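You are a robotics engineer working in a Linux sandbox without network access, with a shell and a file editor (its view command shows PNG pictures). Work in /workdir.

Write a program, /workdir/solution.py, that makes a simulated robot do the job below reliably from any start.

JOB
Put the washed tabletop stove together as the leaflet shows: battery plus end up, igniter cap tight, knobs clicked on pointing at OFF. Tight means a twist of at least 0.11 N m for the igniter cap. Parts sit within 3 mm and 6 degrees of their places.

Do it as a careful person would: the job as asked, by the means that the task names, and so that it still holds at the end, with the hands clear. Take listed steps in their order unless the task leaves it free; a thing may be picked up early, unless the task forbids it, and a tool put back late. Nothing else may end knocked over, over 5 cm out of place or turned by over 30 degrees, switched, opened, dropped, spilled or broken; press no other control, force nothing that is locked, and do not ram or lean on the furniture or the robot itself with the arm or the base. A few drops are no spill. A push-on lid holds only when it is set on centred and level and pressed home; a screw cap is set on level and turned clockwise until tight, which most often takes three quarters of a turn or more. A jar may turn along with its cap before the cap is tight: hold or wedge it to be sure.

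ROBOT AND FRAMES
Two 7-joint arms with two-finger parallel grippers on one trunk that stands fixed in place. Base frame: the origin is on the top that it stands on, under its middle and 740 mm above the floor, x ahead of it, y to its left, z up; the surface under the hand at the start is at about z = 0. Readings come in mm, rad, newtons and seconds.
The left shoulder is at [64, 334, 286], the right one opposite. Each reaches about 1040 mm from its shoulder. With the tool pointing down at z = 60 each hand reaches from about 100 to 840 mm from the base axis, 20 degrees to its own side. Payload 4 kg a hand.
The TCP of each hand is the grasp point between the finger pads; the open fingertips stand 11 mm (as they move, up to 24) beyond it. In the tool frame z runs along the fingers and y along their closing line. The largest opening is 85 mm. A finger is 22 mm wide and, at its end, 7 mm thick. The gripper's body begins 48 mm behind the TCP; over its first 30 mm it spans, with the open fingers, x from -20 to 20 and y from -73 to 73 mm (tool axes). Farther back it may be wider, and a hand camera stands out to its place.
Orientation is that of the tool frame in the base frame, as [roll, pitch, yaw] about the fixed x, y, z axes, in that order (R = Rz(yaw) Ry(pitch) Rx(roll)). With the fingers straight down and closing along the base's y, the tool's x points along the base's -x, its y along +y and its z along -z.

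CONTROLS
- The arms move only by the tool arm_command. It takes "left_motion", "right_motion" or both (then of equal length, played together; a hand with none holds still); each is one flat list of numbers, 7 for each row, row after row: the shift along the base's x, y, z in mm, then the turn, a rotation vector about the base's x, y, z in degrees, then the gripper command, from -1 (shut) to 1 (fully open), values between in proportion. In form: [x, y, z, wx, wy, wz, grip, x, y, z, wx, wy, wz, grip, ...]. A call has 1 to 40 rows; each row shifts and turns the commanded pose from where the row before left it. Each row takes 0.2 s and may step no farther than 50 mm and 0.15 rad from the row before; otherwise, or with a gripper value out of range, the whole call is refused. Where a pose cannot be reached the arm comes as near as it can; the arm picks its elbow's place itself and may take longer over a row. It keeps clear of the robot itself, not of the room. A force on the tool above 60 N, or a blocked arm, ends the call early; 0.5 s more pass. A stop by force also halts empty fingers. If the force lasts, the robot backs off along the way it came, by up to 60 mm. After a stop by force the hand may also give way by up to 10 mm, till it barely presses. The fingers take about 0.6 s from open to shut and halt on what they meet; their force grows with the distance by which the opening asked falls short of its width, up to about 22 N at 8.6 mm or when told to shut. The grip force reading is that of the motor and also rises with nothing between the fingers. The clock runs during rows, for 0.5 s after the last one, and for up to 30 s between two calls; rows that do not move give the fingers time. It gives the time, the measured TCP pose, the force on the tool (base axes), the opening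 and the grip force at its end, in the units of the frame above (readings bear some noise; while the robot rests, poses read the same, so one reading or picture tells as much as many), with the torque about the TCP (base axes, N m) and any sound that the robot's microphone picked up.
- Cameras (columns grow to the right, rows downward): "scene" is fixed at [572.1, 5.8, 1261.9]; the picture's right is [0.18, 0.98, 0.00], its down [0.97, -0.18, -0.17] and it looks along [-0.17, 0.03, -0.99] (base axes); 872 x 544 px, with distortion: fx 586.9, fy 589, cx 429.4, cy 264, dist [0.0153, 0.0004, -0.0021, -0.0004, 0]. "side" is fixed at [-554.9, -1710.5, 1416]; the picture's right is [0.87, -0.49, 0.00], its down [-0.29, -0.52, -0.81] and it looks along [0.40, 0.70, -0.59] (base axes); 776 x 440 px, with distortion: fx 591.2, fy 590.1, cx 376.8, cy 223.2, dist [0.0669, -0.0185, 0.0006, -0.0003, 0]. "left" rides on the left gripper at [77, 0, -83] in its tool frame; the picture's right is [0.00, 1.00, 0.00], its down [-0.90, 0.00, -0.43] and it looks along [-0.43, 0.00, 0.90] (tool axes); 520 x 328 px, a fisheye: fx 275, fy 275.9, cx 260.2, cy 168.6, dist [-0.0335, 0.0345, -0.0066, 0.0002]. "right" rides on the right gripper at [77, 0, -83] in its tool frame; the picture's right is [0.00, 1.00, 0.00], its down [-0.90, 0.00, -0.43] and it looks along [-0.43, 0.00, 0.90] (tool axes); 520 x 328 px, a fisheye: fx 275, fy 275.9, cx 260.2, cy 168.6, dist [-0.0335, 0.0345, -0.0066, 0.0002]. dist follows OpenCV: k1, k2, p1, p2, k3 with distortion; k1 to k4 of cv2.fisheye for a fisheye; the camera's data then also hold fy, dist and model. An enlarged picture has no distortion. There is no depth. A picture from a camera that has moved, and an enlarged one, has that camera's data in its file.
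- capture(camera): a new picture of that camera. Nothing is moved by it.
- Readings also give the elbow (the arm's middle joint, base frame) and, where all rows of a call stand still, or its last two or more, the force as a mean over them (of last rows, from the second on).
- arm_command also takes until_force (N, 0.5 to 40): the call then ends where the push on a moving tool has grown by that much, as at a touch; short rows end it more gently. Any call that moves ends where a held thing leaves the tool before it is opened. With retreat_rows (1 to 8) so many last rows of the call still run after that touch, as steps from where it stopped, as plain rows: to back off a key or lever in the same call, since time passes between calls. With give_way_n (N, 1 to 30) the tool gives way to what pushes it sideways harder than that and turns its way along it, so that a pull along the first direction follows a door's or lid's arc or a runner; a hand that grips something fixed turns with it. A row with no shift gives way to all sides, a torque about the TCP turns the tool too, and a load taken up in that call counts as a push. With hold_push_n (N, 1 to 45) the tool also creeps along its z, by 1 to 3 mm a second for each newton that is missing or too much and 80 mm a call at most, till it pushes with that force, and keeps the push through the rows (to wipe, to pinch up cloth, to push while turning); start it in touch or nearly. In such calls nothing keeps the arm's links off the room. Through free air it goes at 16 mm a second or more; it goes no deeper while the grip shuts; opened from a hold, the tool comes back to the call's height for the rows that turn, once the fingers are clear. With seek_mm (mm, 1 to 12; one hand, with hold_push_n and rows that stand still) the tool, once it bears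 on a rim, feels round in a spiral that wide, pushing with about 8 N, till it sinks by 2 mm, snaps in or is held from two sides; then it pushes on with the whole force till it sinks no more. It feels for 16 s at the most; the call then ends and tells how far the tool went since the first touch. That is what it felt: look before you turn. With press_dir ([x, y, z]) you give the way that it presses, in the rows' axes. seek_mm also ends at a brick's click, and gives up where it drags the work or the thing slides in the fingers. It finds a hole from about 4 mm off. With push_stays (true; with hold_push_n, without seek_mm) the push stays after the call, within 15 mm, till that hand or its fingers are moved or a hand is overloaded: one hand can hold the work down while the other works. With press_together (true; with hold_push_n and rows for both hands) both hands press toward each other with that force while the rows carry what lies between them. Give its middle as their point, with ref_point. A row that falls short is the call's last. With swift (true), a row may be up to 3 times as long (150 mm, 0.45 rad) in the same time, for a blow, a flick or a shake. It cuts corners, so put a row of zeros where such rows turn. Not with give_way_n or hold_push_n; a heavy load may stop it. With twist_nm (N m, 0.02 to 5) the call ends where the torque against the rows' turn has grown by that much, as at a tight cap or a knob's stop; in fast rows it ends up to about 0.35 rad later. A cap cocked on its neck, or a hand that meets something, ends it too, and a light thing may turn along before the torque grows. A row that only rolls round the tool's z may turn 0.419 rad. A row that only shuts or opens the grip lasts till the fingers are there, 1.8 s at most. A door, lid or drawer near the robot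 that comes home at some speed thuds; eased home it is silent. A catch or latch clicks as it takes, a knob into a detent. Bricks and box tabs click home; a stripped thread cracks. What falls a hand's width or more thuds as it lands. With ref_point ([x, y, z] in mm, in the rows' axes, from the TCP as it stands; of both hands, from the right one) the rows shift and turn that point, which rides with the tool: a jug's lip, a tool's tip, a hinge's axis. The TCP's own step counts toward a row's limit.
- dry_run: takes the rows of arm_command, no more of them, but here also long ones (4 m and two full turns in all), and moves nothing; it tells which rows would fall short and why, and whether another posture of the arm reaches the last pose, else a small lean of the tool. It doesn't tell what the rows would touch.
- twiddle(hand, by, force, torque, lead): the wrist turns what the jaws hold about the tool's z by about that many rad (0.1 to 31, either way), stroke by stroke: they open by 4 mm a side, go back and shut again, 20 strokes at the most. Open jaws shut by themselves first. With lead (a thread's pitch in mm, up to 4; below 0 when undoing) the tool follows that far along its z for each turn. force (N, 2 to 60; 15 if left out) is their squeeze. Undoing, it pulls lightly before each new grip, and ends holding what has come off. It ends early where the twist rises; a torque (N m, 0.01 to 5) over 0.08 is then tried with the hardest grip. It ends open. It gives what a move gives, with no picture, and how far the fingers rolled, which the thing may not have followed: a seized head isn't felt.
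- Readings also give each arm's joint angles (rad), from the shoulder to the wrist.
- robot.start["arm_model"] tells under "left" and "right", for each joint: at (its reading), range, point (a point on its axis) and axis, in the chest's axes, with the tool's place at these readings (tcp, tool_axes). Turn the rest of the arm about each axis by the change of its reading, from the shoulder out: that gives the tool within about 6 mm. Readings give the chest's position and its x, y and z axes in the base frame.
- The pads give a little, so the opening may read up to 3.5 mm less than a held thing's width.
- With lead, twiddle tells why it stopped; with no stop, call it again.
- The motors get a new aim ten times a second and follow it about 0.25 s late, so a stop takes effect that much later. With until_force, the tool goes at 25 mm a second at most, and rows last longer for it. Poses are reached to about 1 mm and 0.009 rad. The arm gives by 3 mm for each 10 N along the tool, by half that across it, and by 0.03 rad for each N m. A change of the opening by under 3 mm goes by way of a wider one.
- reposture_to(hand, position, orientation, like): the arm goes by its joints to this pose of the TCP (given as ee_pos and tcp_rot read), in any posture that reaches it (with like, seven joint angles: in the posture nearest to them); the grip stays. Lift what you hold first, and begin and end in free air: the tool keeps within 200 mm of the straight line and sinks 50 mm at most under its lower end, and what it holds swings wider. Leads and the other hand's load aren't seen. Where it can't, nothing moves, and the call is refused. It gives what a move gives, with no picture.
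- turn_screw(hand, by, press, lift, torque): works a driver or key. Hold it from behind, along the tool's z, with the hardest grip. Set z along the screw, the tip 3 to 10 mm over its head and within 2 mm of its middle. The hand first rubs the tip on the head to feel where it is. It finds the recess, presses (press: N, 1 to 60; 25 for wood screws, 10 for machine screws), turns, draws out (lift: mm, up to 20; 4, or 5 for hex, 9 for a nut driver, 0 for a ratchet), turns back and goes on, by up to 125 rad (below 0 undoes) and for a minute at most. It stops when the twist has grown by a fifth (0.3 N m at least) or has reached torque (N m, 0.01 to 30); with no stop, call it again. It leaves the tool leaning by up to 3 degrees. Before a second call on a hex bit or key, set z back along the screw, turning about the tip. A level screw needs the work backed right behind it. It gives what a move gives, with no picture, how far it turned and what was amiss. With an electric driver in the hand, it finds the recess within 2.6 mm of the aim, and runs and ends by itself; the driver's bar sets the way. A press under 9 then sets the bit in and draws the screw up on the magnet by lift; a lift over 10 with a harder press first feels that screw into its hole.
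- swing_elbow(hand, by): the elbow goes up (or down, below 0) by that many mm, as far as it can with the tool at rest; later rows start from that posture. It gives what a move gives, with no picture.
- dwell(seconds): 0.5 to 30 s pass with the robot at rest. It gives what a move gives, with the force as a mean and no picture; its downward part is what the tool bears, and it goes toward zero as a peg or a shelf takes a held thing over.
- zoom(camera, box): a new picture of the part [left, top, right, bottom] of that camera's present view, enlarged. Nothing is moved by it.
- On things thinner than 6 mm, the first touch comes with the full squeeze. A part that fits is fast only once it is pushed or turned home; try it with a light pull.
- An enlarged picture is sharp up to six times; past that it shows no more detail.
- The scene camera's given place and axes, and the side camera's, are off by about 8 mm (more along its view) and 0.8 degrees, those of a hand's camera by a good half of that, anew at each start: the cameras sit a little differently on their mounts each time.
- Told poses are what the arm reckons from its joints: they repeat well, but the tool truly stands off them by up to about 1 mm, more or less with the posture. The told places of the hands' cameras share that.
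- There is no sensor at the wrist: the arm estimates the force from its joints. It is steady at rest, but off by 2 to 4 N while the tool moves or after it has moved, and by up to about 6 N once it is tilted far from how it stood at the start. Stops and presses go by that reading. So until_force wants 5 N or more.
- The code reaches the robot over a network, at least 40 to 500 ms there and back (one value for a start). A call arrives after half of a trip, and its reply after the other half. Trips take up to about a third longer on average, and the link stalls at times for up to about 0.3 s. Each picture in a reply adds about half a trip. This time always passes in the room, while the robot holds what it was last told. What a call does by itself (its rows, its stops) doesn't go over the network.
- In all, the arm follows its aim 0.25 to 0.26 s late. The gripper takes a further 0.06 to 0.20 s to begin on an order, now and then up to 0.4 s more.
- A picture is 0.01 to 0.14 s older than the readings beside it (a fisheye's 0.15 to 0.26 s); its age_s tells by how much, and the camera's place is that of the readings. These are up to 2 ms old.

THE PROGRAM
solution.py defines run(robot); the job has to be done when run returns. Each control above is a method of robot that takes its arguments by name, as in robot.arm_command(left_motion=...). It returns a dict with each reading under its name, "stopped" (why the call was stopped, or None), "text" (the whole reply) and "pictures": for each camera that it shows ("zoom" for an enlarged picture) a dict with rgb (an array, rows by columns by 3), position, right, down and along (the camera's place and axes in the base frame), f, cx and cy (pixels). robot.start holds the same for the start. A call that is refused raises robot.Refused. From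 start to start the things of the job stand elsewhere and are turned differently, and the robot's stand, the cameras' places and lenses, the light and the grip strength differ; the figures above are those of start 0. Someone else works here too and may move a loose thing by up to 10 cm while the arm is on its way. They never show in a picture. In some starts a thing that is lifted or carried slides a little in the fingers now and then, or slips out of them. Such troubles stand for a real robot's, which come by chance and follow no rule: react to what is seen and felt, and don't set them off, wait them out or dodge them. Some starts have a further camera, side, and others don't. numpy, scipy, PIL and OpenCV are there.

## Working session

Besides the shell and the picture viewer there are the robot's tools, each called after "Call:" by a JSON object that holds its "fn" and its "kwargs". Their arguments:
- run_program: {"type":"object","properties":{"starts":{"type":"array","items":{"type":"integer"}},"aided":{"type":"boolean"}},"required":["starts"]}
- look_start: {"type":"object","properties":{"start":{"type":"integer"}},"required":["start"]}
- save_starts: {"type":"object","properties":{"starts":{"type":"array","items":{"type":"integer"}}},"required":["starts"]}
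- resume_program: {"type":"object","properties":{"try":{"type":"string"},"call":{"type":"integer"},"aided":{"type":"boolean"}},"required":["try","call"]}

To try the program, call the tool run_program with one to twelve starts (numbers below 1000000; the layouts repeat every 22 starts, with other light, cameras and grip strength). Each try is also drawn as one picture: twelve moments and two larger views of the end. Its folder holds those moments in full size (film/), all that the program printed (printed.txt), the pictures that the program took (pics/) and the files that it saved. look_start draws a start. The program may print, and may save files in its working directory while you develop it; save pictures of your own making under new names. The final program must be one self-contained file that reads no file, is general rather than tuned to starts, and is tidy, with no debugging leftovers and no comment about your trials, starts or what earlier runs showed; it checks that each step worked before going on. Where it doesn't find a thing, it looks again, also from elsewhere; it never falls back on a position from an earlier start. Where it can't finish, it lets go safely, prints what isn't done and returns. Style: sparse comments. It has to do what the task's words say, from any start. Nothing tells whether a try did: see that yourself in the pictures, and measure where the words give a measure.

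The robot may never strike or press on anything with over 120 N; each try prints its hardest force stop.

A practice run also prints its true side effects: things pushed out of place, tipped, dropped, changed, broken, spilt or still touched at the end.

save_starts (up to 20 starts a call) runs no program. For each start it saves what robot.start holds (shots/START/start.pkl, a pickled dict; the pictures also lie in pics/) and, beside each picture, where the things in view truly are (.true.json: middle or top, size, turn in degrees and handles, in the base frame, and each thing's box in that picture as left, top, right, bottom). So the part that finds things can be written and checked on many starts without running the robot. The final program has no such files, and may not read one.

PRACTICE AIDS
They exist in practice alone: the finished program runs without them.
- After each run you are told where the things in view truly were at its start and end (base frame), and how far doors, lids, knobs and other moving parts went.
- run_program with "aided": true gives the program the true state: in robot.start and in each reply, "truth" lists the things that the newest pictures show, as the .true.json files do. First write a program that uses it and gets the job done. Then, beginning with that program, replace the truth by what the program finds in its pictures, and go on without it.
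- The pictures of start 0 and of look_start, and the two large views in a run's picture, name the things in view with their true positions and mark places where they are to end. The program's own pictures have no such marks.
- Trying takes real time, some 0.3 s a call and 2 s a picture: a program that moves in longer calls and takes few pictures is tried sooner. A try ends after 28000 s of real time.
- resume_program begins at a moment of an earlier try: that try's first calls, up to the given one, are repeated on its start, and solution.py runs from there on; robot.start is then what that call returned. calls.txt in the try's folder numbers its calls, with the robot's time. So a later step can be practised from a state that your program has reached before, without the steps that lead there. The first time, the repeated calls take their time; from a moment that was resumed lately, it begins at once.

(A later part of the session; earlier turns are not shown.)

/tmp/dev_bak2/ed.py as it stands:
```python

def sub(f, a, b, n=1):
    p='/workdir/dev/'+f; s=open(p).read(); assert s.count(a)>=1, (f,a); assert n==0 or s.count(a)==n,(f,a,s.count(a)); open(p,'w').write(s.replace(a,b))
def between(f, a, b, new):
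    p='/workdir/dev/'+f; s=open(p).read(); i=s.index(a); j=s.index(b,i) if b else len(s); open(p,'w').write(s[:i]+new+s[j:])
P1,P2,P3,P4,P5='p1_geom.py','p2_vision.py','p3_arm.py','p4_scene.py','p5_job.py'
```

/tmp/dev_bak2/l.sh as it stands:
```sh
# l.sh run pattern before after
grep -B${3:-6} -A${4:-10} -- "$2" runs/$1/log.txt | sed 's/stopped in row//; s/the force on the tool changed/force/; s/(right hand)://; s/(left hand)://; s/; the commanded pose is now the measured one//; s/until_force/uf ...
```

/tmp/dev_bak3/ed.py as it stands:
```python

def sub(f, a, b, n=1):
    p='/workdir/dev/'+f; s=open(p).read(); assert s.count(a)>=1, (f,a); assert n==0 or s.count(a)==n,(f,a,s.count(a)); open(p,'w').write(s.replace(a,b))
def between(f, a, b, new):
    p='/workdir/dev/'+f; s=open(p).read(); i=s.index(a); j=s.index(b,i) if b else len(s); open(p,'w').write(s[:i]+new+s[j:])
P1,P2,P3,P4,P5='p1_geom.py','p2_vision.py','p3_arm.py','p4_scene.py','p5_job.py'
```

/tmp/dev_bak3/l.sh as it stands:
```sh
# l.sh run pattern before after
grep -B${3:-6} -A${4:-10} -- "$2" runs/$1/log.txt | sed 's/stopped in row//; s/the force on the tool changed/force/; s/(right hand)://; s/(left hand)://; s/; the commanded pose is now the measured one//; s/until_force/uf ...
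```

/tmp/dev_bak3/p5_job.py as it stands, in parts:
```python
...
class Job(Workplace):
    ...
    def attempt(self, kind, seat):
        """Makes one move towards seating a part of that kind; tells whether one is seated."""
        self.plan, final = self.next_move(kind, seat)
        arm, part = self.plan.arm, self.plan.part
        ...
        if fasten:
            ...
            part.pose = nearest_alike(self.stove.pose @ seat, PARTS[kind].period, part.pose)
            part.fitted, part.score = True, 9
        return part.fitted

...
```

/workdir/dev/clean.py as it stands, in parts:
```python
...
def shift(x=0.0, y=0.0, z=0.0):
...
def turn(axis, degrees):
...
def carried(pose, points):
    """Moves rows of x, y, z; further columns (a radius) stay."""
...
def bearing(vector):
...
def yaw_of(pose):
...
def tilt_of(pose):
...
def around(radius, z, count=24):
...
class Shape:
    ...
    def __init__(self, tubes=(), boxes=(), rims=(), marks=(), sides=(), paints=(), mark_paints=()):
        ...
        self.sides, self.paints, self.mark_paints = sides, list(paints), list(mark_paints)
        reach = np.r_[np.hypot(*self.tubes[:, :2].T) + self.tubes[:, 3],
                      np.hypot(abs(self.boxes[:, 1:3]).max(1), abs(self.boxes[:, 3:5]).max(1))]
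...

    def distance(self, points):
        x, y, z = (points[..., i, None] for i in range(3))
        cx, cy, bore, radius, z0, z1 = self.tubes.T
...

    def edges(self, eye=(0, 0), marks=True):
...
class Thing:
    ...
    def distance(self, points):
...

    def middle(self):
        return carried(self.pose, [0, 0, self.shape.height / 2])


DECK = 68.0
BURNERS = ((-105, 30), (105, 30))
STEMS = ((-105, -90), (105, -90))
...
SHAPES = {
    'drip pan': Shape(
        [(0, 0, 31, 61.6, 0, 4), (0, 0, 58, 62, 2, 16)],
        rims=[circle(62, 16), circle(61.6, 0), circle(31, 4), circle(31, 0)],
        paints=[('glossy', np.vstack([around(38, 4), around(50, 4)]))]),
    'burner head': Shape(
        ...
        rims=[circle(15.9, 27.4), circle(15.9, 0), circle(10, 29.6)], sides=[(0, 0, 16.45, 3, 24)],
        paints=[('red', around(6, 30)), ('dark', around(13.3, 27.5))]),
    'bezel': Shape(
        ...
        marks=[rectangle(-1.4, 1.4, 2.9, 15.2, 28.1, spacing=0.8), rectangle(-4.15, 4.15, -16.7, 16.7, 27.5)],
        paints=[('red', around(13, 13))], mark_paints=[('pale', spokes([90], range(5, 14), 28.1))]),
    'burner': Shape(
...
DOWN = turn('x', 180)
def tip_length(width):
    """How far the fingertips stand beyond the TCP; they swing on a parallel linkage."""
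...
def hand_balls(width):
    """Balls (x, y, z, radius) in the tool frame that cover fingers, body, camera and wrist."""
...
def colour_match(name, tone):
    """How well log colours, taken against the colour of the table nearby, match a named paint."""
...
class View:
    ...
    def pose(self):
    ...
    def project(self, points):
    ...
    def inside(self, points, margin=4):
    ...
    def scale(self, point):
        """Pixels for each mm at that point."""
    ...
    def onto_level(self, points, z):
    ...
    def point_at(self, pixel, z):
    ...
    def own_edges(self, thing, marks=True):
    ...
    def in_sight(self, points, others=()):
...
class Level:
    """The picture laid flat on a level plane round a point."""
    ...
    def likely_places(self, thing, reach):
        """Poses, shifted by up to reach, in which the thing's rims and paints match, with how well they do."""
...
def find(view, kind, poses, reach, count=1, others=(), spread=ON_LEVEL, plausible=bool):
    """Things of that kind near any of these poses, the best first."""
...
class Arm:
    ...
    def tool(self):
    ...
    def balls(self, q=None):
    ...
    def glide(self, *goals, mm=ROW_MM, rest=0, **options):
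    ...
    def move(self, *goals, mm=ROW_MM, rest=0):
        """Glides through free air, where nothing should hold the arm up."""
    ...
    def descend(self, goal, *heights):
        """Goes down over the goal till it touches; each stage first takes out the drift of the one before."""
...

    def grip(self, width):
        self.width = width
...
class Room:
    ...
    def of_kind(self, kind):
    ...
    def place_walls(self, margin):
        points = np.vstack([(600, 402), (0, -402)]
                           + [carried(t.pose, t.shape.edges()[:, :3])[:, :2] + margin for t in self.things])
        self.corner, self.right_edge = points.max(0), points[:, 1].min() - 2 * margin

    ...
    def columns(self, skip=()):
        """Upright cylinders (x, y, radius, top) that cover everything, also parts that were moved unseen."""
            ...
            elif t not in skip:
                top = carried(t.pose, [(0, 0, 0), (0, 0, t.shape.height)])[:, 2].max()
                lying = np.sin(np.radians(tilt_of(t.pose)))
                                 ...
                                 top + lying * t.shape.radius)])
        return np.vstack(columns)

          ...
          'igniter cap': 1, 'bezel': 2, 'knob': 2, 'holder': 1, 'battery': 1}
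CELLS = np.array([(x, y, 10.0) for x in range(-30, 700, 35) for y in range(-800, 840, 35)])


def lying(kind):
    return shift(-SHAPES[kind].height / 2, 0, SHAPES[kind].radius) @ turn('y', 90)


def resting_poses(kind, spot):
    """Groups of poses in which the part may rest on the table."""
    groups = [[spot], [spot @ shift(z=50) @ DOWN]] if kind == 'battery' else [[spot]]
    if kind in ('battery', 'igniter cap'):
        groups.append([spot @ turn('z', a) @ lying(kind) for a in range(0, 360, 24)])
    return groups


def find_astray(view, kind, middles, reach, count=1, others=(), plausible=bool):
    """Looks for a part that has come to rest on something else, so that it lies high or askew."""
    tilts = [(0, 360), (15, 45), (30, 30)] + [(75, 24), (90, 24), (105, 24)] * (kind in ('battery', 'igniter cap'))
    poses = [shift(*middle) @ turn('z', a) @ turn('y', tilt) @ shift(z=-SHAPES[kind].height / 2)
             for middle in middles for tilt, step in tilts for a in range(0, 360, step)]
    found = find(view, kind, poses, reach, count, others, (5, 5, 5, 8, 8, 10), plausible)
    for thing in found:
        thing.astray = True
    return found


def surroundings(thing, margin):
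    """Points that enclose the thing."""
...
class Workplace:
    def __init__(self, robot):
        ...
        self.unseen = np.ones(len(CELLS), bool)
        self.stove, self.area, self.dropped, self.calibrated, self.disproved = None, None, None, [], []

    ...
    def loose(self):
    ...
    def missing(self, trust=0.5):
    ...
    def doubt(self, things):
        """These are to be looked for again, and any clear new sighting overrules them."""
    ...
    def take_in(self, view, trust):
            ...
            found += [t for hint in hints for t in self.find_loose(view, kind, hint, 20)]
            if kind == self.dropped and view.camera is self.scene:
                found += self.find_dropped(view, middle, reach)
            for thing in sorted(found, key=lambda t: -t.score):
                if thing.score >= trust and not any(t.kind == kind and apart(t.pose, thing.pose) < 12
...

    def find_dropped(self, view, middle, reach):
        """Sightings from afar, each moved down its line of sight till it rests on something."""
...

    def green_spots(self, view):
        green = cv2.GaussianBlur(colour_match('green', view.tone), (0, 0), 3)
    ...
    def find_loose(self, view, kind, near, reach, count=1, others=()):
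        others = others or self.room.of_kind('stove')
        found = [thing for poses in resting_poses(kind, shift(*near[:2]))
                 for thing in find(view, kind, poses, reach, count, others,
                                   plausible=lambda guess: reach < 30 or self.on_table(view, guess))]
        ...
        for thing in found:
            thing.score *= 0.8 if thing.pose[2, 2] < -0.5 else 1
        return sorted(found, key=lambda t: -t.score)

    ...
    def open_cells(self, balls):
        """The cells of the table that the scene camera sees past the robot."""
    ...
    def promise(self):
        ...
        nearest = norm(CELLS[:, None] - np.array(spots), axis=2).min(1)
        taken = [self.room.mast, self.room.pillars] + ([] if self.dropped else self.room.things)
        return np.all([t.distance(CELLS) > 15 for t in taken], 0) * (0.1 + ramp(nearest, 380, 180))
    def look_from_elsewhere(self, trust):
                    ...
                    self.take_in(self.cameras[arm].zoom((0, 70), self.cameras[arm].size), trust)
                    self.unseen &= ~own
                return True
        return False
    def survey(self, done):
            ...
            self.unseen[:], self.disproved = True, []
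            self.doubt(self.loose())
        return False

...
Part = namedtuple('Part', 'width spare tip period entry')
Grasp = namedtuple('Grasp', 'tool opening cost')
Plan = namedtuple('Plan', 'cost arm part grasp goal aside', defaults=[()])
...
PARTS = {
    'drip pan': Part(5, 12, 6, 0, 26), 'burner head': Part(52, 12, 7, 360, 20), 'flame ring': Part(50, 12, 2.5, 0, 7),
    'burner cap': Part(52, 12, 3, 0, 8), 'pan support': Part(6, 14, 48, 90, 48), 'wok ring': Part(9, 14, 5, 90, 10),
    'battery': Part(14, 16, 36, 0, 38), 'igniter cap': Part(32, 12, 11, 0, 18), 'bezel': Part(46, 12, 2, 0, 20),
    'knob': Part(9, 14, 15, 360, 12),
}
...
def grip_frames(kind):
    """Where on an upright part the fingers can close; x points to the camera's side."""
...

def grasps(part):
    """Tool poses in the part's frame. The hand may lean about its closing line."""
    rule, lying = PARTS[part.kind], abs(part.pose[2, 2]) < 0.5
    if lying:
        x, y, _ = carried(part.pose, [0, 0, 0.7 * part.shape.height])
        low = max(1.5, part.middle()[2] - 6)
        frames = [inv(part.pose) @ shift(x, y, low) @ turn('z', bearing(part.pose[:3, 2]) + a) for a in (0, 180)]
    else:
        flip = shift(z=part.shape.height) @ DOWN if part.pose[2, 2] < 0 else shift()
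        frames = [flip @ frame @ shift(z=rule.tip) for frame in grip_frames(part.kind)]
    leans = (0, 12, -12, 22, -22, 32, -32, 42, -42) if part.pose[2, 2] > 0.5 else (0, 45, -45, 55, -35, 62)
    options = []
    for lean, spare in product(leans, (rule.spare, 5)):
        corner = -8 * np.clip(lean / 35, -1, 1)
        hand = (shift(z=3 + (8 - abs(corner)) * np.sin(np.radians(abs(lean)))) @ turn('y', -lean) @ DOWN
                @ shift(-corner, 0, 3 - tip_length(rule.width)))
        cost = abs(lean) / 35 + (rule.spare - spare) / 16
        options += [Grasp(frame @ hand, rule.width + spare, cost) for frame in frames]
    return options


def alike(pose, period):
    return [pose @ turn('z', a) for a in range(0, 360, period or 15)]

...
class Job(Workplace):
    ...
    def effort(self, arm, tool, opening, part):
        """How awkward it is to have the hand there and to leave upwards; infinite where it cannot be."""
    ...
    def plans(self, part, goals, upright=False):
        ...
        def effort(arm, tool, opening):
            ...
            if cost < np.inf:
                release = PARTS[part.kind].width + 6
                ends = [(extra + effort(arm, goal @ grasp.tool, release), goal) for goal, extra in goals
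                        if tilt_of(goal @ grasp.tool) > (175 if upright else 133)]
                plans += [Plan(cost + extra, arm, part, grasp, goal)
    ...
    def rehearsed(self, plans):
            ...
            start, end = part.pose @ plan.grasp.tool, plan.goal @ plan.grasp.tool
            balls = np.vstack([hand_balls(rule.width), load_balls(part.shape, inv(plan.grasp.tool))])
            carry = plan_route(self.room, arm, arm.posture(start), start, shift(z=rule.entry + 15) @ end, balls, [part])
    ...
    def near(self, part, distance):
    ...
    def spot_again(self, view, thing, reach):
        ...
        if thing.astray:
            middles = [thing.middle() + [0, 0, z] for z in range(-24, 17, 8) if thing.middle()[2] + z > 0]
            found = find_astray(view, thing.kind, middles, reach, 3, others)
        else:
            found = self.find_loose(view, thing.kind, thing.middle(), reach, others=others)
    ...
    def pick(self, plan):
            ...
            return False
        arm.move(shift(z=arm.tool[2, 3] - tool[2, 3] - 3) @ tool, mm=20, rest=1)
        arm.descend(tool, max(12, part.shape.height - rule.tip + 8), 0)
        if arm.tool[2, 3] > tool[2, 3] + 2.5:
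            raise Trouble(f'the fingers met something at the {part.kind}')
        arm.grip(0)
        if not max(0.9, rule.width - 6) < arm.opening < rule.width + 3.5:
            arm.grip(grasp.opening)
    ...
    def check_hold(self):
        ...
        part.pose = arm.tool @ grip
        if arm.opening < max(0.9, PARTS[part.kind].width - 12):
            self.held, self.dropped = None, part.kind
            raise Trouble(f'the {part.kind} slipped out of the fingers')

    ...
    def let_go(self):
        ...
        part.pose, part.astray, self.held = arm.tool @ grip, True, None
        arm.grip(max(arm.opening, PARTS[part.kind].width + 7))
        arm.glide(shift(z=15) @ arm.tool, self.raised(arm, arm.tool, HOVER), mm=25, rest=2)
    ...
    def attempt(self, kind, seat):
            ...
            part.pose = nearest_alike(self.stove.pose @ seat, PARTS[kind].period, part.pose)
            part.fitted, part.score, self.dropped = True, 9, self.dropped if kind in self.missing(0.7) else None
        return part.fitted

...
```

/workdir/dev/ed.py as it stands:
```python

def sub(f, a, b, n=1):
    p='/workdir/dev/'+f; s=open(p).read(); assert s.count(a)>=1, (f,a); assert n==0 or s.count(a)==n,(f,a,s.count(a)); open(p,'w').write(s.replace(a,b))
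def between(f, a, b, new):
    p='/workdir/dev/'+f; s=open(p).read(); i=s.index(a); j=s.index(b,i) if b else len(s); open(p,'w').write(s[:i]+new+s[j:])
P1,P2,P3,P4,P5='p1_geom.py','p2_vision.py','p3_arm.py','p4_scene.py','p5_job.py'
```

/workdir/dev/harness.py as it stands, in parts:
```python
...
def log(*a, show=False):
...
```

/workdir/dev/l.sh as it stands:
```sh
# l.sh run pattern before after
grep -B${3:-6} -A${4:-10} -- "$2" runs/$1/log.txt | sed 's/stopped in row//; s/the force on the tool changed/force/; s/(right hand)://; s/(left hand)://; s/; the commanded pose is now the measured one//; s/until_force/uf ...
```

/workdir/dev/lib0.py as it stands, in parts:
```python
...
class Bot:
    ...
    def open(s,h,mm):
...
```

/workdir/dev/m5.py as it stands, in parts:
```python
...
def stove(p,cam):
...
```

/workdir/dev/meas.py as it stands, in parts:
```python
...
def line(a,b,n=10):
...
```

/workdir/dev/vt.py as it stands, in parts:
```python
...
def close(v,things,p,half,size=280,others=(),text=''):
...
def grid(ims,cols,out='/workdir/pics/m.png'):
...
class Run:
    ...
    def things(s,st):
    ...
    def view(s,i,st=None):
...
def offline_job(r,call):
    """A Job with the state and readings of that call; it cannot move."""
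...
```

```bash
cd /workdir; bash dev/l.sh 020_start41 "TROUBLE stopped in row 20" 3 8 170; bash dev/l.sh 020_start40 "FORCED DROP knob" 0 40 170 | grep "spot_again\|take_in" | head -8; ls runs/020_start41/film runs/020_start40/film | tr '\n' ' '; cat dev/crop.py | head
```

```text
682 1767 1r R [ 239.9 -378. 40.1] F [ 0.2 -0.4 1.9] Tz 0.04 op 9.9 
683 1768 2r R [ 239.7 -378. 64.3] F [ 0.4 1.1 -0.6] Tz -0.07 op 9.9 
684 1773 29r R [ 109.5 -166.5 108.9] F [1.4 0.4 2.1] Tz -0.17 op 0.0 STOP 20 the held thing left the tool 
684 1773 TROUBLE 20 the held thing left the tool
685 1774 4r R [ 108.8 -167.6 200.2] F [ 1.8 1.5 -0.3] Tz -0.13 op 0.0 
686 1777 4r R [ 109.3 -167.7 200. ] F [ 0.6 1.6 -0.2] Tz -0.02 op 85.1 
687 1777 take_in right missing ['pan support', 'knob'] #277
688 1777 take_in scene missing ['pan support', 'knob'] #278
689 1777 take_in scene missing ['pan support', 'knob'] #279
690 1777 take_in scene missing ['pan support', 'knob'] #280
691 1777 take_in scene missing ['pan support', 'knob'] #281
692 1777 take_in scene missing ['pan support', 'knob'] #282
417 1024 take_in right missing ['knob'] #108
418 1024 take_in scene missing ['knob'] #109
420 1036 spot_again True knob [ 351.2 -347.1 84. ] y-168.7 t36.1 s0.86 ASTRAY sc 0.86 #110
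422 1045 spot_again True knob [ 365. -329.9 78.1] y48.6 t37.7 s0.86 ASTRAY sc 0.69 #111
425 1055 spot_again True knob [ 352.1 -347.8 83.8] y-169.1 t36.1 s0.86 ASTRAY sc 0.85 #112
427 1065 spot_again True knob [ 352.8 -343.5 91.7] y28.2 t35.1 s0.86 ASTRAY sc 0.63 #113
429 1075 spot_again False knob [ 352.8 -343.5 91.7] y28.2 t35.1 s0.86 ASTRAY sc 0.26 #114
430 1075 take_in scene missing ['knob'] #115
runs/020_start40/film: 00_0s.png 01_37s.png 02_88s.png 03_135s.png 04_205s.png 05_288s.png 06_434s.png 07_593s.png 08_729s.png 09_912s.png 10_1075s.png 11_1218s.png  runs/020_start41/film: 00_0s.png 01_52s.png 02_118s.png 03_184s.png 04_278s.png 05_412s.png 06_634s.png 07_782s.png 08_979s.png 09_1209s.png 10_1615s.png 11_1931s.png import sys,json,glob,cv2,numpy as np
# crop.py run x y z halfsize_mm [maxn]
def crops(run,p,h,maxn=6,size=280):
    out=[]
    for f in sorted(glob.glob(f'/workdir/runs/{run}/pics/*zoom.json')):
        d=json.load(open(f));q=np.array([d['right'],d['down'],d['along']])@(np.array(p)-d['position'])
        if q[2]<30: continue
        u=q[:2]/q[2]*d['f']+[d['cx'],d['cy']];s=d['f']/q[2];im=cv2.imread(f[:-4]+'png')
        if (u>10).all() and (u<np.array(im.shape[1::-1])-10).all():
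            k=size/(2*h*s);M=np.array([[k,0,size/2-k*u[0]],[0,k,size/2-k*u[1]]])
```

View /workdir/runs/020_start41/film.png

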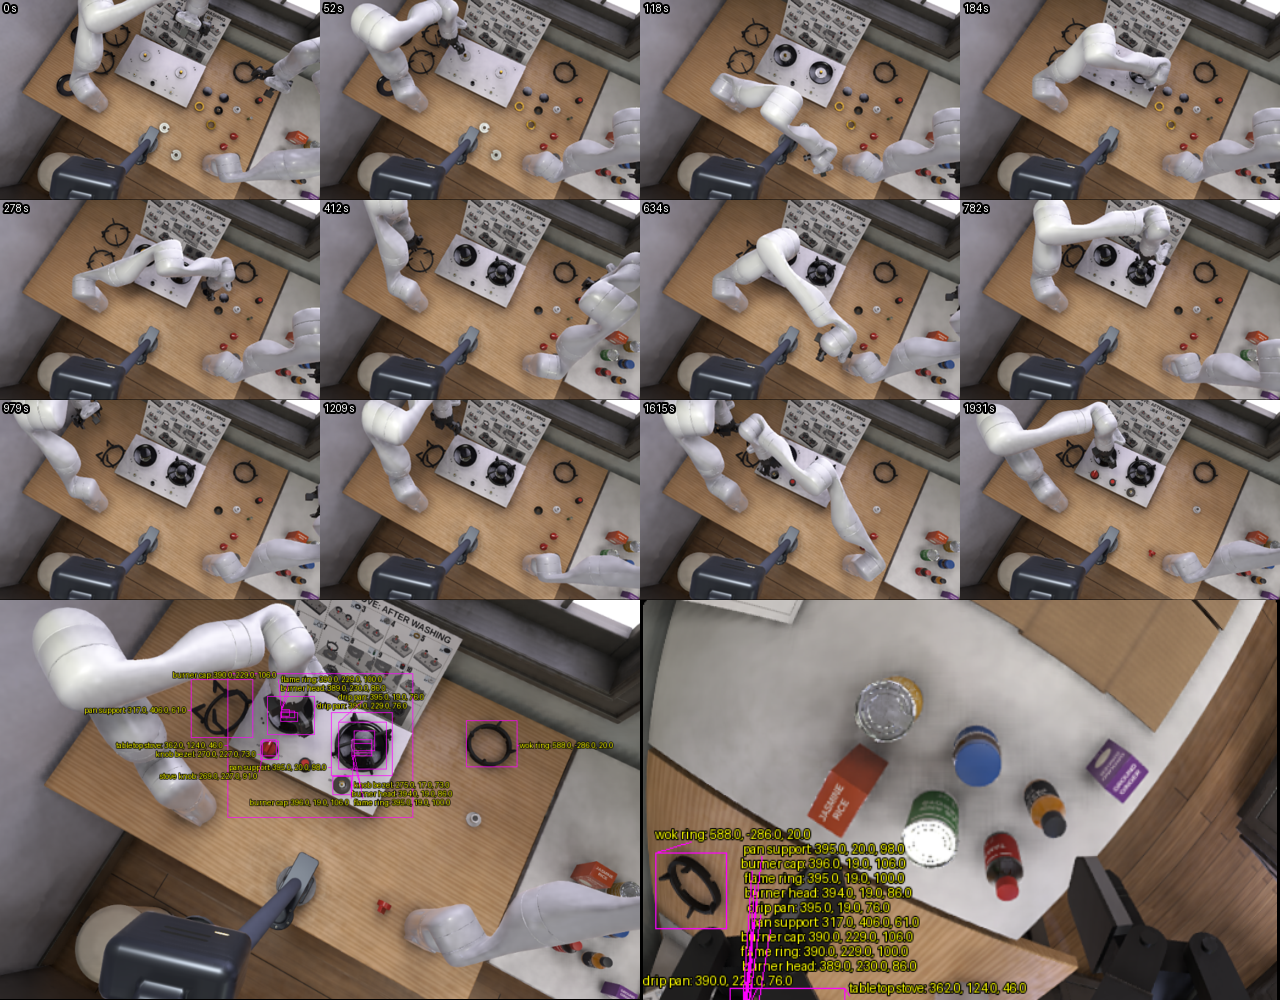

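```bash
cd /workdir; cat > /tmp/a.py <<'EOF'
exec(open('/workdir/dev/vt.py').read())
r=Run('020_start41');ims=[]
for i in range(277,314):
    v=r.view(i)
    red=cv2.GaussianBlur(colour_match('red',v.tone),(0,0),3)
    p=np.array([150,-215,12.])
    if not v.inside(p,20) or not v.in_sight(p[None])[0]: continue
    u=v.project(p).astype(int);R=int(70*v.scale(p));m=np.zeros_like(red);m[max(0,u[1]-R):u[1]+R,max(0,u[0]-R):u[0]+R]=1
    q=v.point_at(np.array(np.unravel_index((red*m).argmax(),red.shape)[::-1]),12)
    print(i,v.camera.name,q,round(v.scale(q),2))
    if len(ims)<4 or v.camera.name!='scene': ims.append(close(v,[],q,40,text=str(i)))
r=Run('020_start40')
for i in (110,111,112,113): ims.append(close(r.view(i),[],(355,-345,92),50,text=str(i)))
grid(ims[-12:],4)
EOF
python3 /tmp/a.py
```

```text
277 right [  57.51 -221.44   12.  ] 0.7
279 scene [  68.7 -203.1   12. ] 1.13
282 scene [  68.07 -203.3    12.  ] 1.26
284 right [ 142.98 -195.78   12.  ] 0.38
285 scene [  67.96 -203.58   12.  ] 1.13
286 left [  43.68 -273.34   12.  ] 0.3
288 left [  82.48 -222.65   12.  ] 0.69
290 right [ 201.23 -290.87   12.  ] 0.38
296 scene [  67.38 -203.11   12.  ] 1.62
304 scene [  67.6  -203.51   12.  ] 1.61
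305 right [ 212.63 -185.47   12.  ] 0.37
307 left [  46.85 -260.15   12.  ] 0.3
308 right [ 200.87 -323.87   12.  ] 0.38
309 left [  81.79 -219.27   12.  ] 0.69
313 right [ 161.5  -266.78   12.  ] 0.38
```

View /workdir/pics/m.png

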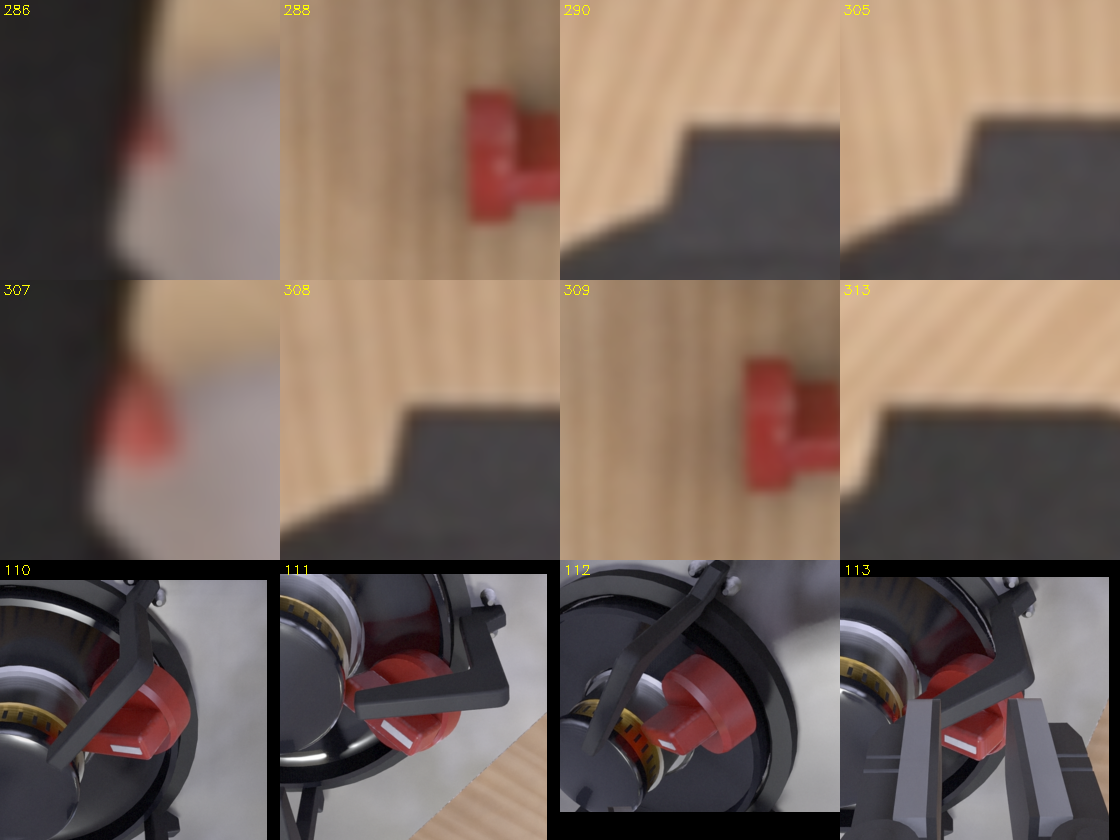

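```bash
cd /workdir; cat > dev/dc.py <<'EOF'
# drop cases: (run, call, kind, truth, picture indices)
import re
def drop_cases(pattern):
    out=[]
    for d in sorted(glob.glob('/workdir/runs/'+pattern)):
        if not os.path.exists(d+'/log.txt'): continue
        r=Run(d.split('/')[-1])
        for l in open(d+'/log.txt'):
            m=re.match(r'\s*(\d+)\s+\d+ FORCED DROP ([a-z ]+) \[',l)
            if m:
                n,kind=int(m.group(1)),m.group(2)
                cs=[c for c in r.d['cases'] if c['n']>n];pics=[]
                for c in cs:
                    if c['fn']!='take_in' or len(pics)>5: break
                    pics.append(c)
                out.append((r,n,kind,pics))
    return out
EOF
cat > /tmp/a.py <<'EOF'
exec(open('/workdir/dev/vt.py').read());exec(open('/workdir/dev/dc.py').read())
ims=[]
for r,n,kind,pics in drop_cases('020*'):
    if kind in('pan support','battery'):
        P={'33s':(371,254,74),'41s':(317,406,61),'33b':(328,-143,93),'30b':(417,49,93)}[r.dir[-2:]+kind.split()[-1][0]]
        k=0
        for i in range(pics[0]['pic'],pics[0]['pic']+20):
            if i>=len(r.pics): break
            v=r.view(i);p=np.array(P,float)
            if v.in_sight(p[None])[0] and k<3:
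                k+=1;ims.append(close(v,[],p,130 if kind[0]=='p' else 60,text='%s #%d %s'%(r.dir[-2:],i,v.camera.name)))
grid(ims,4)
EOF
python3 /tmp/a.py
```

```text
(no output)
```

View /workdir/pics/m.png

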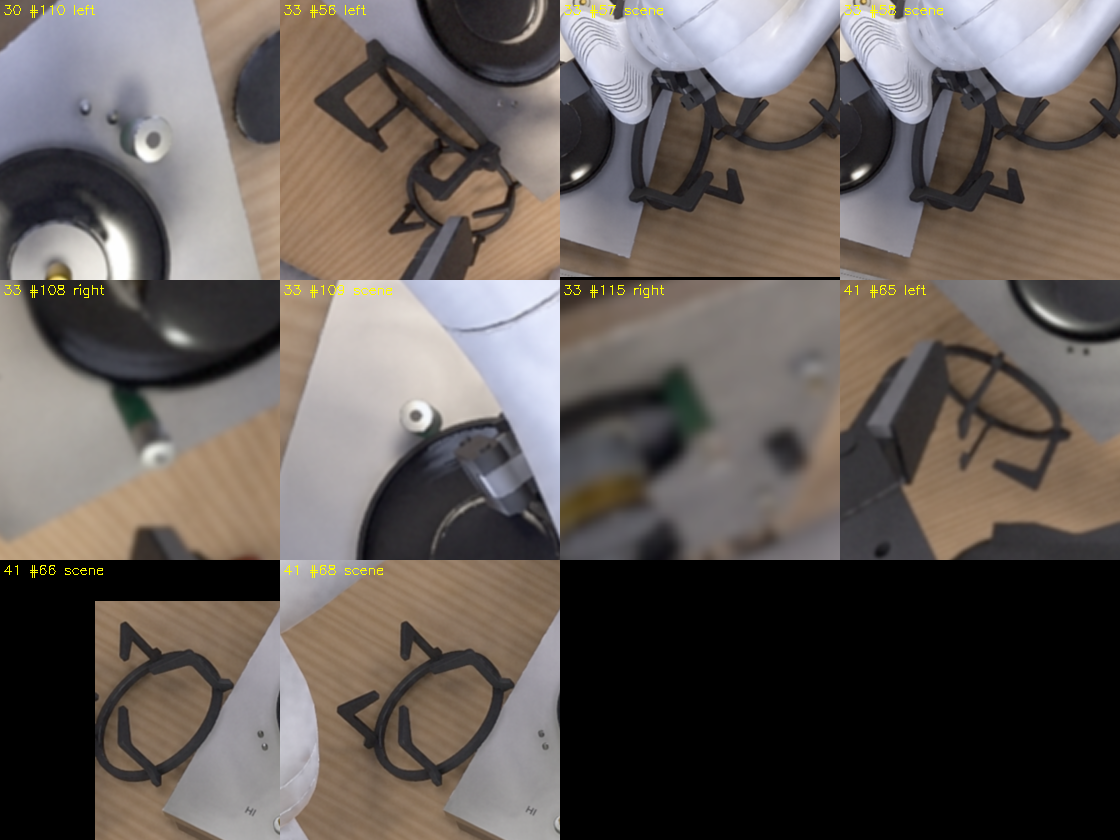

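```bash
cd /workdir; rm -rf /tmp/dev_bak4; cp -r dev /tmp/dev_bak4; python3 - <<'EOF'
exec(open('/workdir/dev/ed.py').read())
sub(P1,"""    def middle(self):
        return carried(self.pose, [0, 0, self.shape.height / 2])
""","""    def middle(self):
        return carried(self.pose, [0, 0, self.shape.height / 2])

    def hull(self):
        return carried(self.pose, self.shape.edges()[:, :3])
""")
sub(P1,"('dark', around(13.3, 27.5))]),","('dark', np.vstack([around(13.3, 27.5), around(15.9, 14, 12)]))]),")
sub(P1,"paints=[('red', around(13, 13))], mark_paints=","paints=[('red', np.vstack([around(13, 13), around(17.9, 6, 12)]))],\n        mark_paints=")
sub(P3,"""        points = np.vstack([(600, 402), (0, -402)]
                           + [carried(t.pose, t.shape.edges()[:, :3])[:, :2] + margin for t in self.things])
""","""        points = np.vstack([(600, 402), (0, -402)] + [t.hull()[:, :2] + margin for t in self.things])
""")
between(P4,"def lying(kind):","def surroundings",'''def lying(kind):
    return shift(-SHAPES[kind].height / 2, 0, SHAPES[kind].radius) @ turn('y', 90)


def resting_poses(kind, spot, toppled=False):
    """Groups of poses in which the part may rest on a level surface."""
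    groups = [[spot], [spot @ shift(z=50) @ DOWN]] if kind == 'battery' else [[spot]]
    if kind == 'battery' or (toppled and kind in ROLLERS):
        groups.append([spot @ turn('z', a) @ lying(kind) for a in range(0, 360, 24)])
    return groups


def leaning_poses(kind, spot):
    """Tilted poses over the spot, with the lowest point on its level."""
    step, poses = 12 if SHAPES[kind].radius > 50 else 18, []
    for tilt in range(0, 130 if kind in ROLLERS else 61, step):
        thing = Thing(kind, turn('y', tilt))
        lean = shift(-thing.middle()[0], 0, -thing.hull()[:, 2].min()) @ thing.pose
        count = max(1, 4 * round(90 * np.sin(np.radians(tilt)) / step))
        poses += [spot @ turn('z', 360 * i / count) @ lean for i in range(count)]
    return poses


''')
sub(P4,"CELLS = np.array","ROLLERS = ('battery', 'igniter cap', 'knob')\nCELLS = np.array")
sub(P4,"self.stove, self.area, self.dropped, self.calibrated, self.disproved = None, None, None, [], []","self.stove, self.area, self.dropped, self.calibrated, self.disproved = None, None, set(), [], []")
sub(P4,"""            if kind == self.dropped and view.camera is self.scene:
                found += self.find_dropped(view, middle, reach)
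""","""            if kind in self.dropped and view.camera is self.scene:
                found += [t for z in (0, DECK) for t in self.find_astray(view, kind, view.onto_level(middle, z), reach)]
""")
between(P4,"    def find_dropped","    def green_spots",'''    def find_astray(self, view, kind, near, reach, skip=None):
        """Looks for a part that has come to rest on or against something else, with its foot at the level of near."""
        others = [t for t in self.room.things if t is not skip and t.kind != 'leaflet']

        def rests(guess):
            return -6 < min(t.distance(guess.hull()).min() for t in (*others, self.room.mast, self.room.pillars)) < 9

        spot = shift(*near) @ turn('z', yaw_of(self.stove.pose))
        found = find(view, kind, leaning_poses(kind, spot), reach, 5, others, (5, 5, 3, 6, 6, 10), rests)
        for thing in found:
            thing.score *= 0.9
        for poses in resting_poses(kind, spot, True):
            found += find(view, kind, poses, reach, 2, others, plausible=rests)
        for thing in found:
            thing.astray, thing.score = True, thing.score * (0.8 if thing.pose[2, 2] < -0.8 else 1)
        return [thing for thing in found if rests(thing)]

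''')
sub(P4,"for poses in resting_poses(kind, shift(*near[:2]))\n","for poses in resting_poses(kind, shift(*near[:2]), kind in self.dropped)\n")
sub(P4,"""            thing.score *= 0.8 if thing.pose[2, 2] < -0.5 else 1
        return sorted(found, key=lambda t: -t.score)""","""            thing.score *= 0.8 if thing.pose[2, 2] < -0.8 else 1
        return sorted(found, key=lambda t: -t.score)""")
sub(P4,"self.unseen &= ~own\n","self.unseen &= ~own | self.open_cells([arm.balls() for arm in self.arms])\n")
sub(P4,"""            self.doubt(self.loose())
        return False""","""            self.dropped.update(self.missing() if self.stove else ())
            self.doubt(self.loose())
        return False""")

sub(P5,"'tool opening cost')","'tool width opening cost')")
between(P5,"def grasps(part):","def alike",'''def grasps(part):
    """Tool poses in the part's frame. The hand may lean about its closing line."""
    rule, upright = PARTS[part.kind], part.pose[2, 2] > 0.5 or part.kind not in ROLLERS
    if upright or part.pose[2, 2] < -0.8:
        flip = shift() if upright else shift(z=part.shape.height) @ DOWN
        width, frames = rule.width, [flip @ frame @ shift(z=rule.tip) for frame in grip_frames(part.kind)]
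    else:
        radius, length = part.shape.tubes[0, [3, 5]]
        foot = shift(*carried(part.pose, [0, 0, 0.72 * length])) @ shift(z=-5.5) @ turn('z', bearing(part.pose[:3, 2]))
        width, frames = round(2 * radius), [inv(part.pose) @ foot @ turn('z', a) for a in (0, 180)]
    leans = (0, 12, -12, 22, -22, 32, -32, 42, -42) if upright else (0, 45, -45, 55, -35, 62)
    options = []
    for lean, spare in product(leans, (rule.spare, 5)):
        corner = -8 * np.clip(lean / 35, -1, 1)
        hand = (shift(z=3 + (8 - abs(corner)) * np.sin(np.radians(abs(lean)))) @ turn('y', -lean) @ DOWN
                @ shift(-corner, 0, 3 - tip_length(width)))
        cost = abs(lean) / 35 + (rule.spare - spare) / 16
        options += [Grasp(frame @ hand, width, width + spare, cost + 3 * abs((part.pose @ frame)[2, 1]))
                    for frame in frames]
    return options


''')
sub(P5,"""                release = PARTS[part.kind].width + 6
                ends = [(extra + effort(arm, goal @ grasp.tool, release), goal) for goal, extra in goals
""","""                ends = [(extra + effort(arm, goal @ grasp.tool, grasp.width + 6), goal) for goal, extra in goals
""")
sub(P5,"hand_balls(rule.width), load_balls","hand_balls(plan.grasp.width), load_balls")
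sub(P5,"""            middles = [thing.middle() + [0, 0, z] for z in range(-24, 17, 8) if thing.middle()[2] + z > 0]
            found = find_astray(view, thing.kind, middles, reach, 3, others)
""","""            foot = thing.hull()[:, 2].min()
            levels = {z for z in (0, DECK, DECK + 4, 10 * round(foot / 10)) if abs(z - foot) < 25}
            found = [t for z in levels for t in self.find_astray(view, thing.kind, [*thing.middle()[:2], z], reach, thing)]
            found.sort(key=lambda t: -t.score)
""")
sub(P5,"""        arm.move(shift(z=arm.tool[2, 3] - tool[2, 3] - 3) @ tool, mm=20, rest=1)
        arm.descend(tool, max(12, part.shape.height - rule.tip + 8), 0)
""","""        entry, closing = max(12, part.shape.height - rule.tip + 8), tool[:3, 1]
        beside = shift(*(-entry * closing[:2] * closing[2] / (1 - closing[2] ** 2))) @ tool
        arm.move(shift(z=arm.tool[2, 3] - tool[2, 3] - 3) @ beside, mm=20, rest=1)
        arm.descend(shift(z=entry) @ beside, tool)
""")
sub(P5,"if not max(0.9, rule.width - 6) < arm.opening < rule.width + 3.5:","if not max(0.9, grasp.width - 6) < arm.opening < grasp.width + 3.5:")
sub(P5,"""        if arm.opening < max(0.9, PARTS[part.kind].width - 12):
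            self.held, self.dropped = None, part.kind
""","""        if arm.opening < max(0.9, self.plan.grasp.width - 12):
            self.held = None
            self.dropped.add(part.kind)
""")
sub(P5,"arm.grip(max(arm.opening, PARTS[part.kind].width + 7))","arm.grip(max(arm.opening, self.plan.grasp.width + 7))")
sub(P5,"""            part.fitted, part.score, self.dropped = True, 9, self.dropped if kind in self.missing(0.7) else None
""","""            part.fitted, part.score = True, 9
""")
EOF
grep -n "descend" dev/p*.py
```

```text
dev/p3_arm.py:137:    def descend(self, goal, *heights):
dev/p5_job.py:252:        arm.descend(shift(z=entry) @ beside, tool)
dev/p5_job.py:319:        arm.descend(tool, *([22] if entry > 40 else []), -2)
```

```bash
cd /workdir; python3 - <<'EOF'
exec(open('/workdir/dev/ed.py').read())
between(P3,"    def descend(","    def grip(",'''    def descend(self, *stages):
        """Goes down through the poses till it touches; each stage first takes out the drift of the one before."""
        for before, goal in zip((stages[0], *stages), stages):
            start = shift(z=self.tool[2, 3] - before[2, 3] - 3) @ before
            if start[2, 3] > goal[2, 3] and self.glide(start, goal, mm=4.5, until_force=8):
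                return

''')
sub(P5,"arm.descend(tool, *([22] if entry > 40 else []), -2)","arm.descend(*(shift(z=z) @ tool for z in ([22, -2] if entry > 40 else [-2])))")
sub(P4,"([] if self.dropped else self.room.things)","([] if self.dropped & set(self.missing()) else self.room.things)")
sub(P4,"""        for thing in found:
            thing.score *= 0.8 if thing.pose[2, 2] < -0.8 else 1
        return sorted(found, key=lambda t: -t.score)""","""        return by_likelihood(found)""")
between(P4,"        found = find(view, kind, leaning_poses","    def green_spots",'''        found = find(view, kind, leaning_poses(kind, spot), reach, 5, others, (5, 5, 3, 6, 6, 10), rests)
        for poses in resting_poses(kind, spot, True):
            found += find(view, kind, poses, reach, 2, others, plausible=rests)
        for thing in found:
            thing.astray = True
        return by_likelihood([thing for thing in found if rests(thing)])

''')
sub(P4,"def surroundings",'''def by_likelihood(found):
    """Marks down sightings in unusual poses, and puts the best first."""
    for thing in found:
        tilt = round(tilt_of(thing.pose))
        thing.score *= 0.8 if tilt > 150 else 1 if tilt < 3 or (thing.kind == 'battery' and not thing.astray) else 0.9
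    return sorted(found, key=lambda t: -t.score)


def surroundings''')
EOF
cat > dev/dt.py <<'EOF'
exec(open('/workdir/dev/vt.py').read());exec(open('/workdir/dev/dc.py').read())
for ci,(r,n,kind,pics) in enumerate(drop_cases(sys.argv[1])):
    if ci%2!=int(sys.argv[2]) or (sys.argv[3:] and sys.argv[3] not in kind): continue
    lies=[l for l in open(r.dir+'/log.txt') if l.split()[:1]==[str(n+2)] and 'lies' in l][0].split('lies')[1].strip()
    print('==',r.dir[-2:],n,kind,lies)
    job=offline_job(r,pics[0]['n']+1);job.room.things[:]=r.things(pics[0]['state']);job.stove=job.room.of_kind('stove')[0];job.dropped={kind}
    k=0
    for i in range(pics[0]['pic'],pics[-1]['pic']+1):
        v=r.view(i,pics[0]['state'])
        if v.camera.name!='scene' or k>2: continue
        k+=1;t0=time.time();middle=v.point_at(v.size/2,0);reach=min(430,.55*v.size.max()/v.scale(middle))
        f=[t for z in (0,DECK) for t in job.find_astray(v,kind,v.onto_level(middle,z),reach)];f.sort(key=lambda t:-t.score);g=[]
        for t in f:
            if t.score>.45 and all(norm(t.middle()-u.middle())>15 for u in g): g.append(t)
        print('   #%d %.0fs'%(i,time.time()-t0),' | '.join('%s t%.0f s%.2f'%(t.middle().round(),tilt_of(t.pose),t.score) for t in g[:3]),flush=True)
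EOF
(python3 dev/dt.py '020*' 0 > /tmp/a.txt 2>&1 & python3 dev/dt.py '020*' 1 > /tmp/b.txt 2>&1; wait); cat /tmp/a.txt /tmp/b.txt | tr -s ' ' | sed 's/\.0//g'
```

```text
== 30 70 burner head [([30, -99, 13], 0), ([331, 39, 88], 18)]
 #29 7s [331. 39. 88.] t17 s0.72
== 30 241 battery [([417, 49, 93], 0)]
 #111 17s [ 371. -233. 26.] t21 s0.73 | [ 369. -120. 26.] t20 s0.55 | [ 390. -111. 26.] t17 s0.50
== 30 342 knob [([259, 325, 91], 0)]
 #135 14s [251. 52. 82.] t0 s0.87
 #136 13s [262. 326. 82.] t0 s0.83
 #137 13s [263. 326. 82.] t1 s0.82
== 33 116 flame ring [([77, 68, 7], 0), ([444, -130, 85], 26)]
 #37 4s [ 445. -132. 82.] t16 s0.80
== 33 218 pan support [([293, 328, 30], 0), ([371, 254, 74], 51)]
 #57 11s [294. 327. 30.] t0 s0.75
 #58 12s [295. 328. 30.] t1 s0.81 | [293. 323. 45.] t3 s0.56
 #59 8s 
== 33 356 bezel [([376, -474, 5], 0), ([207, -370, 5], 0)]
== 40 90 burner head [([136, -457, 13], 0), ([281, -354, 89], 21)]
 #32 5s [ 134. -456. 13.] t0 s0.85 | [ 280. -353. 88.] t21 s0.78
== 40 188 burner cap [([385, -472, 6], 0), ([386, -177, 74], 0)]
 #59 4s [ 383. -472. -0.] t1 s0.97 | [ 384. -473. 15.] t34 s0.62 | [ 373. -307. 89.] t54 s0.48
 #60 4s [395. -69. 89.] t54 s0.61 | [540. 191. 21.] t54 s0.49 | [247. 181. 20.] t56 s0.48
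 #61 4s [ 386. -177. 68.] t2 s10 | [ 383. -472. 6.] t0 s0.96 | [ 388. -179. 83.] t33 s0.63
== 40 412 knob [([363, -696, 14], 0)]
 #109 13s [ 360. -696. 14.] t0 s0.87 | [ 347. -338. 90.] t36 s0.70 | [ 350. -350. 80.] t132 s0.67
== 41 112 flame ring [([338, -82, 75], 0), ([237, -245, 7], 0)]
 #39 4s [337. -82. 74.] t0 s0.96 | [ 236. -245. 6.] t0 s0.96 | [333. -82. 89.] t27 s0.75
== 41 232 pan support [([317, 406, 61], 30), ([395, 20, 98], 0)]
 #66 12s [395. 20. 97.] t0 s0.87 | [386. 21. 111.] t8 s0.48
 #67 9s 
 #68 12s [395. 20. 97.] t0 s0.85
== 30 102 burner head [([264, -78, 13], 180), ([379, 325, 86], 0)]
== 30 295 bezel [([259, 325, 73], 0), ([193, 103, 5], 180)]
== 33 64 burner head [([131, -454, 13], 0), ([238, -113, 85], 13)]
 #25 6s 
 #26 6s [ 238. -113. 88.] t13 s0.73
== 33 148 flame ring [([113, -40, 7], 0), ([390, 114, 100], 0)]
== 33 312 battery [([328, -143, 93], 0)]
 #109 17s [ 600. -410. 26.] t20 s0.55 | [ 306. -428. 26.] t18 s0.54
== 40 35 drip pan [([421, 15, 76], 0), ([452, 311, 8], 0)]
 #18 9s 
 #19 9s [455. 313. 8.] t0 s0.94 | [420. 9. 88.] t11 s0.77 | [449. 280. 57.] t58 s0.48
== 40 120 burner head [([277, -362, 81], 0), ([354, -83, 86], 0)]
 #38 6s [354. -81. 81.] t0 s0.90
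 #39 6s 
 #40 5s 
== 40 220 burner cap [([364, -386, 74], 0), ([355, -83, 106], 0)]
== 41 68 burner head [([254, -36, 81], 0), ([107, -37, 13], 0)]
 #30 5s [106. -37. 13.] t0 s0.89 | [253. -36. 81.] t0 s0.82 | [ 99. -41. 87.] t16 s0.61
== 41 172 burner cap [([390, 229, 106], 0), ([402, -75, 74], 0)]
== 41 646 knob [([244, 184, 82], 0)]
 #267 12s [271. 123. 89.] t73 s0.51
 #268 12s [244. 184. 82.] t0 s0.88
 #269 12s 
```

```bash
cd /workdir; python3 - <<'EOF'
exec(open('/workdir/dev/ed.py').read())
between(P1,"        reach = np.r_[np.hypot(*self.tubes","    def distance(self, points):\n        x, y, z",'''        self.hull = np.vstack(
            [around(radius, z, 36) + [x, y, 0] for x, y, _, radius, *ends in self.tubes for z in ends]
            + [carried(turn('z', box[0]), list(product(box[1:3], box[3:5], box[5:]))) for box in self.boxes])
        self.radius, self.height = norm(self.hull[:, :2], axis=1).max(), self.hull[:, 2].max()
        self.reach = np.hypot(self.radius, self.height / 2 - self.hull[:, 2].min()) + 2

''')
sub(P1,"carried(self.pose, self.shape.edges()[:, :3])","carried(self.pose, self.shape.hull)")
between(P3,"                top = carried(t.pose, [(0, 0, 0)","        return np.vstack(columns)",'''                hull, middle = t.hull(), t.middle()[:2]
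                columns.append([(*middle, norm(hull[:, :2] - middle, axis=1).max(), hull[:, 2].max())])
''')
EOF
cat > /tmp/a.py <<'EOF'
exec(open('/workdir/dev/vt.py').read())
ims=[]
for run,i,P in (('020_start41',68,(317,406,61)),('020_start33',57,(371,254,74))):
    r=Run(run);v=r.view(i);st=[t for t in v.things if t.kind=='stove'][0];others=[t for t in v.things if t.kind!='leaflet']
    middle=v.point_at(v.size/2,0);reach=min(430,.55*v.size.max()/v.scale(middle))
    for near,reach in ((middle,reach),(np.r_[P[:2],0],30)):
        places=[]
        for g in (Thing('pan support',p) for p in leaning_poses('pan support',shift(*near)@turn('z',yaw_of(st.pose)))):
            m=np.r_[g.middle()[:2],np.median(v.own_edges(g,marks=False)[:,2])]
            places+=Level(v,m,reach+g.shape.reach).likely_places(g,reach)
        places.sort(key=lambda p:-p[0]);k=0
        for j,(s,p) in enumerate(places):
            t=Thing('pan support',p)
            if j<3 or (norm(t.middle()-P)<25 and k<4):
                k+=norm(t.middle()-P)<25;print(j,'%.2f'%s,t.middle().round(),round(tilt_of(p)),'%.1f'%min(o.distance(t.hull()).min() for o in others))
    f=find(v,'pan support',leaning_poses('pan support',shift(*near)@turn('z',yaw_of(st.pose))),30,5,others,(5,5,3,6,6,10))
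    print([(t.middle().round(),round(tilt_of(t.pose)),round(t.score,2)) for t in f[:3]])
    ims+=[close(v,[t],P,130,size=400) for t in f[:1]]
grid(ims,2)
EOF
python3 /tmp/a.py
```

```text
0 0.67 [410.  21.  44.] 12 -30.5
1 0.63 [419.  16.  44.] 12 -33.9
2 0.62 [426.  25.  30.] 0 -18.0
9 0.54 [316. 404.  66.] 36 10.2
61 0.37 [313. 406.  66.] 36 1.7
71 0.35 [309. 407.  73.] 48 18.2
85 0.33 [324. 402.  66.] 36 0.7
0 0.35 [319. 401.  56.] 24 -8.9
1 0.33 [315. 401.  66.] 36 8.7
2 0.32 [316. 405.  66.] 36 11.2
3 0.26 [317. 411.  66.] 36 14.6
[(array([319., 404.,  56.]), 26, 0.46), (array([315., 401.,  66.]), 36, 0.46), (array([316., 406.,  65.]), 36, 0.4)]
0 0.49 [380. 122.  56.] 24 -33.9
1 0.49 [380. 122.  56.] 24 -33.9
2 0.49 [405. 108.  66.] 36 -34.0
177 0.27 [371. 252.  76.] 60 4.3
183 0.26 [382. 254.  76.] 60 -6.4
248 0.21 [369. 252.  76.] 60 -6.4
269 0.20 [375. 241.  73.] 48 -6.0
0 0.23 [373. 257.  73.] 48 2.9
1 0.22 [371. 250.  73.] 48 -0.1
2 0.19 [368. 263.  76.] 60 12.2
3 0.18 [374. 262.  76.] 60 11.2
[(array([373., 250.,  73.]), 48, 0.43), (array([374., 256.,  72.]), 48, 0.43), (array([363., 255.,  72.]), 49, 0.34)]
```

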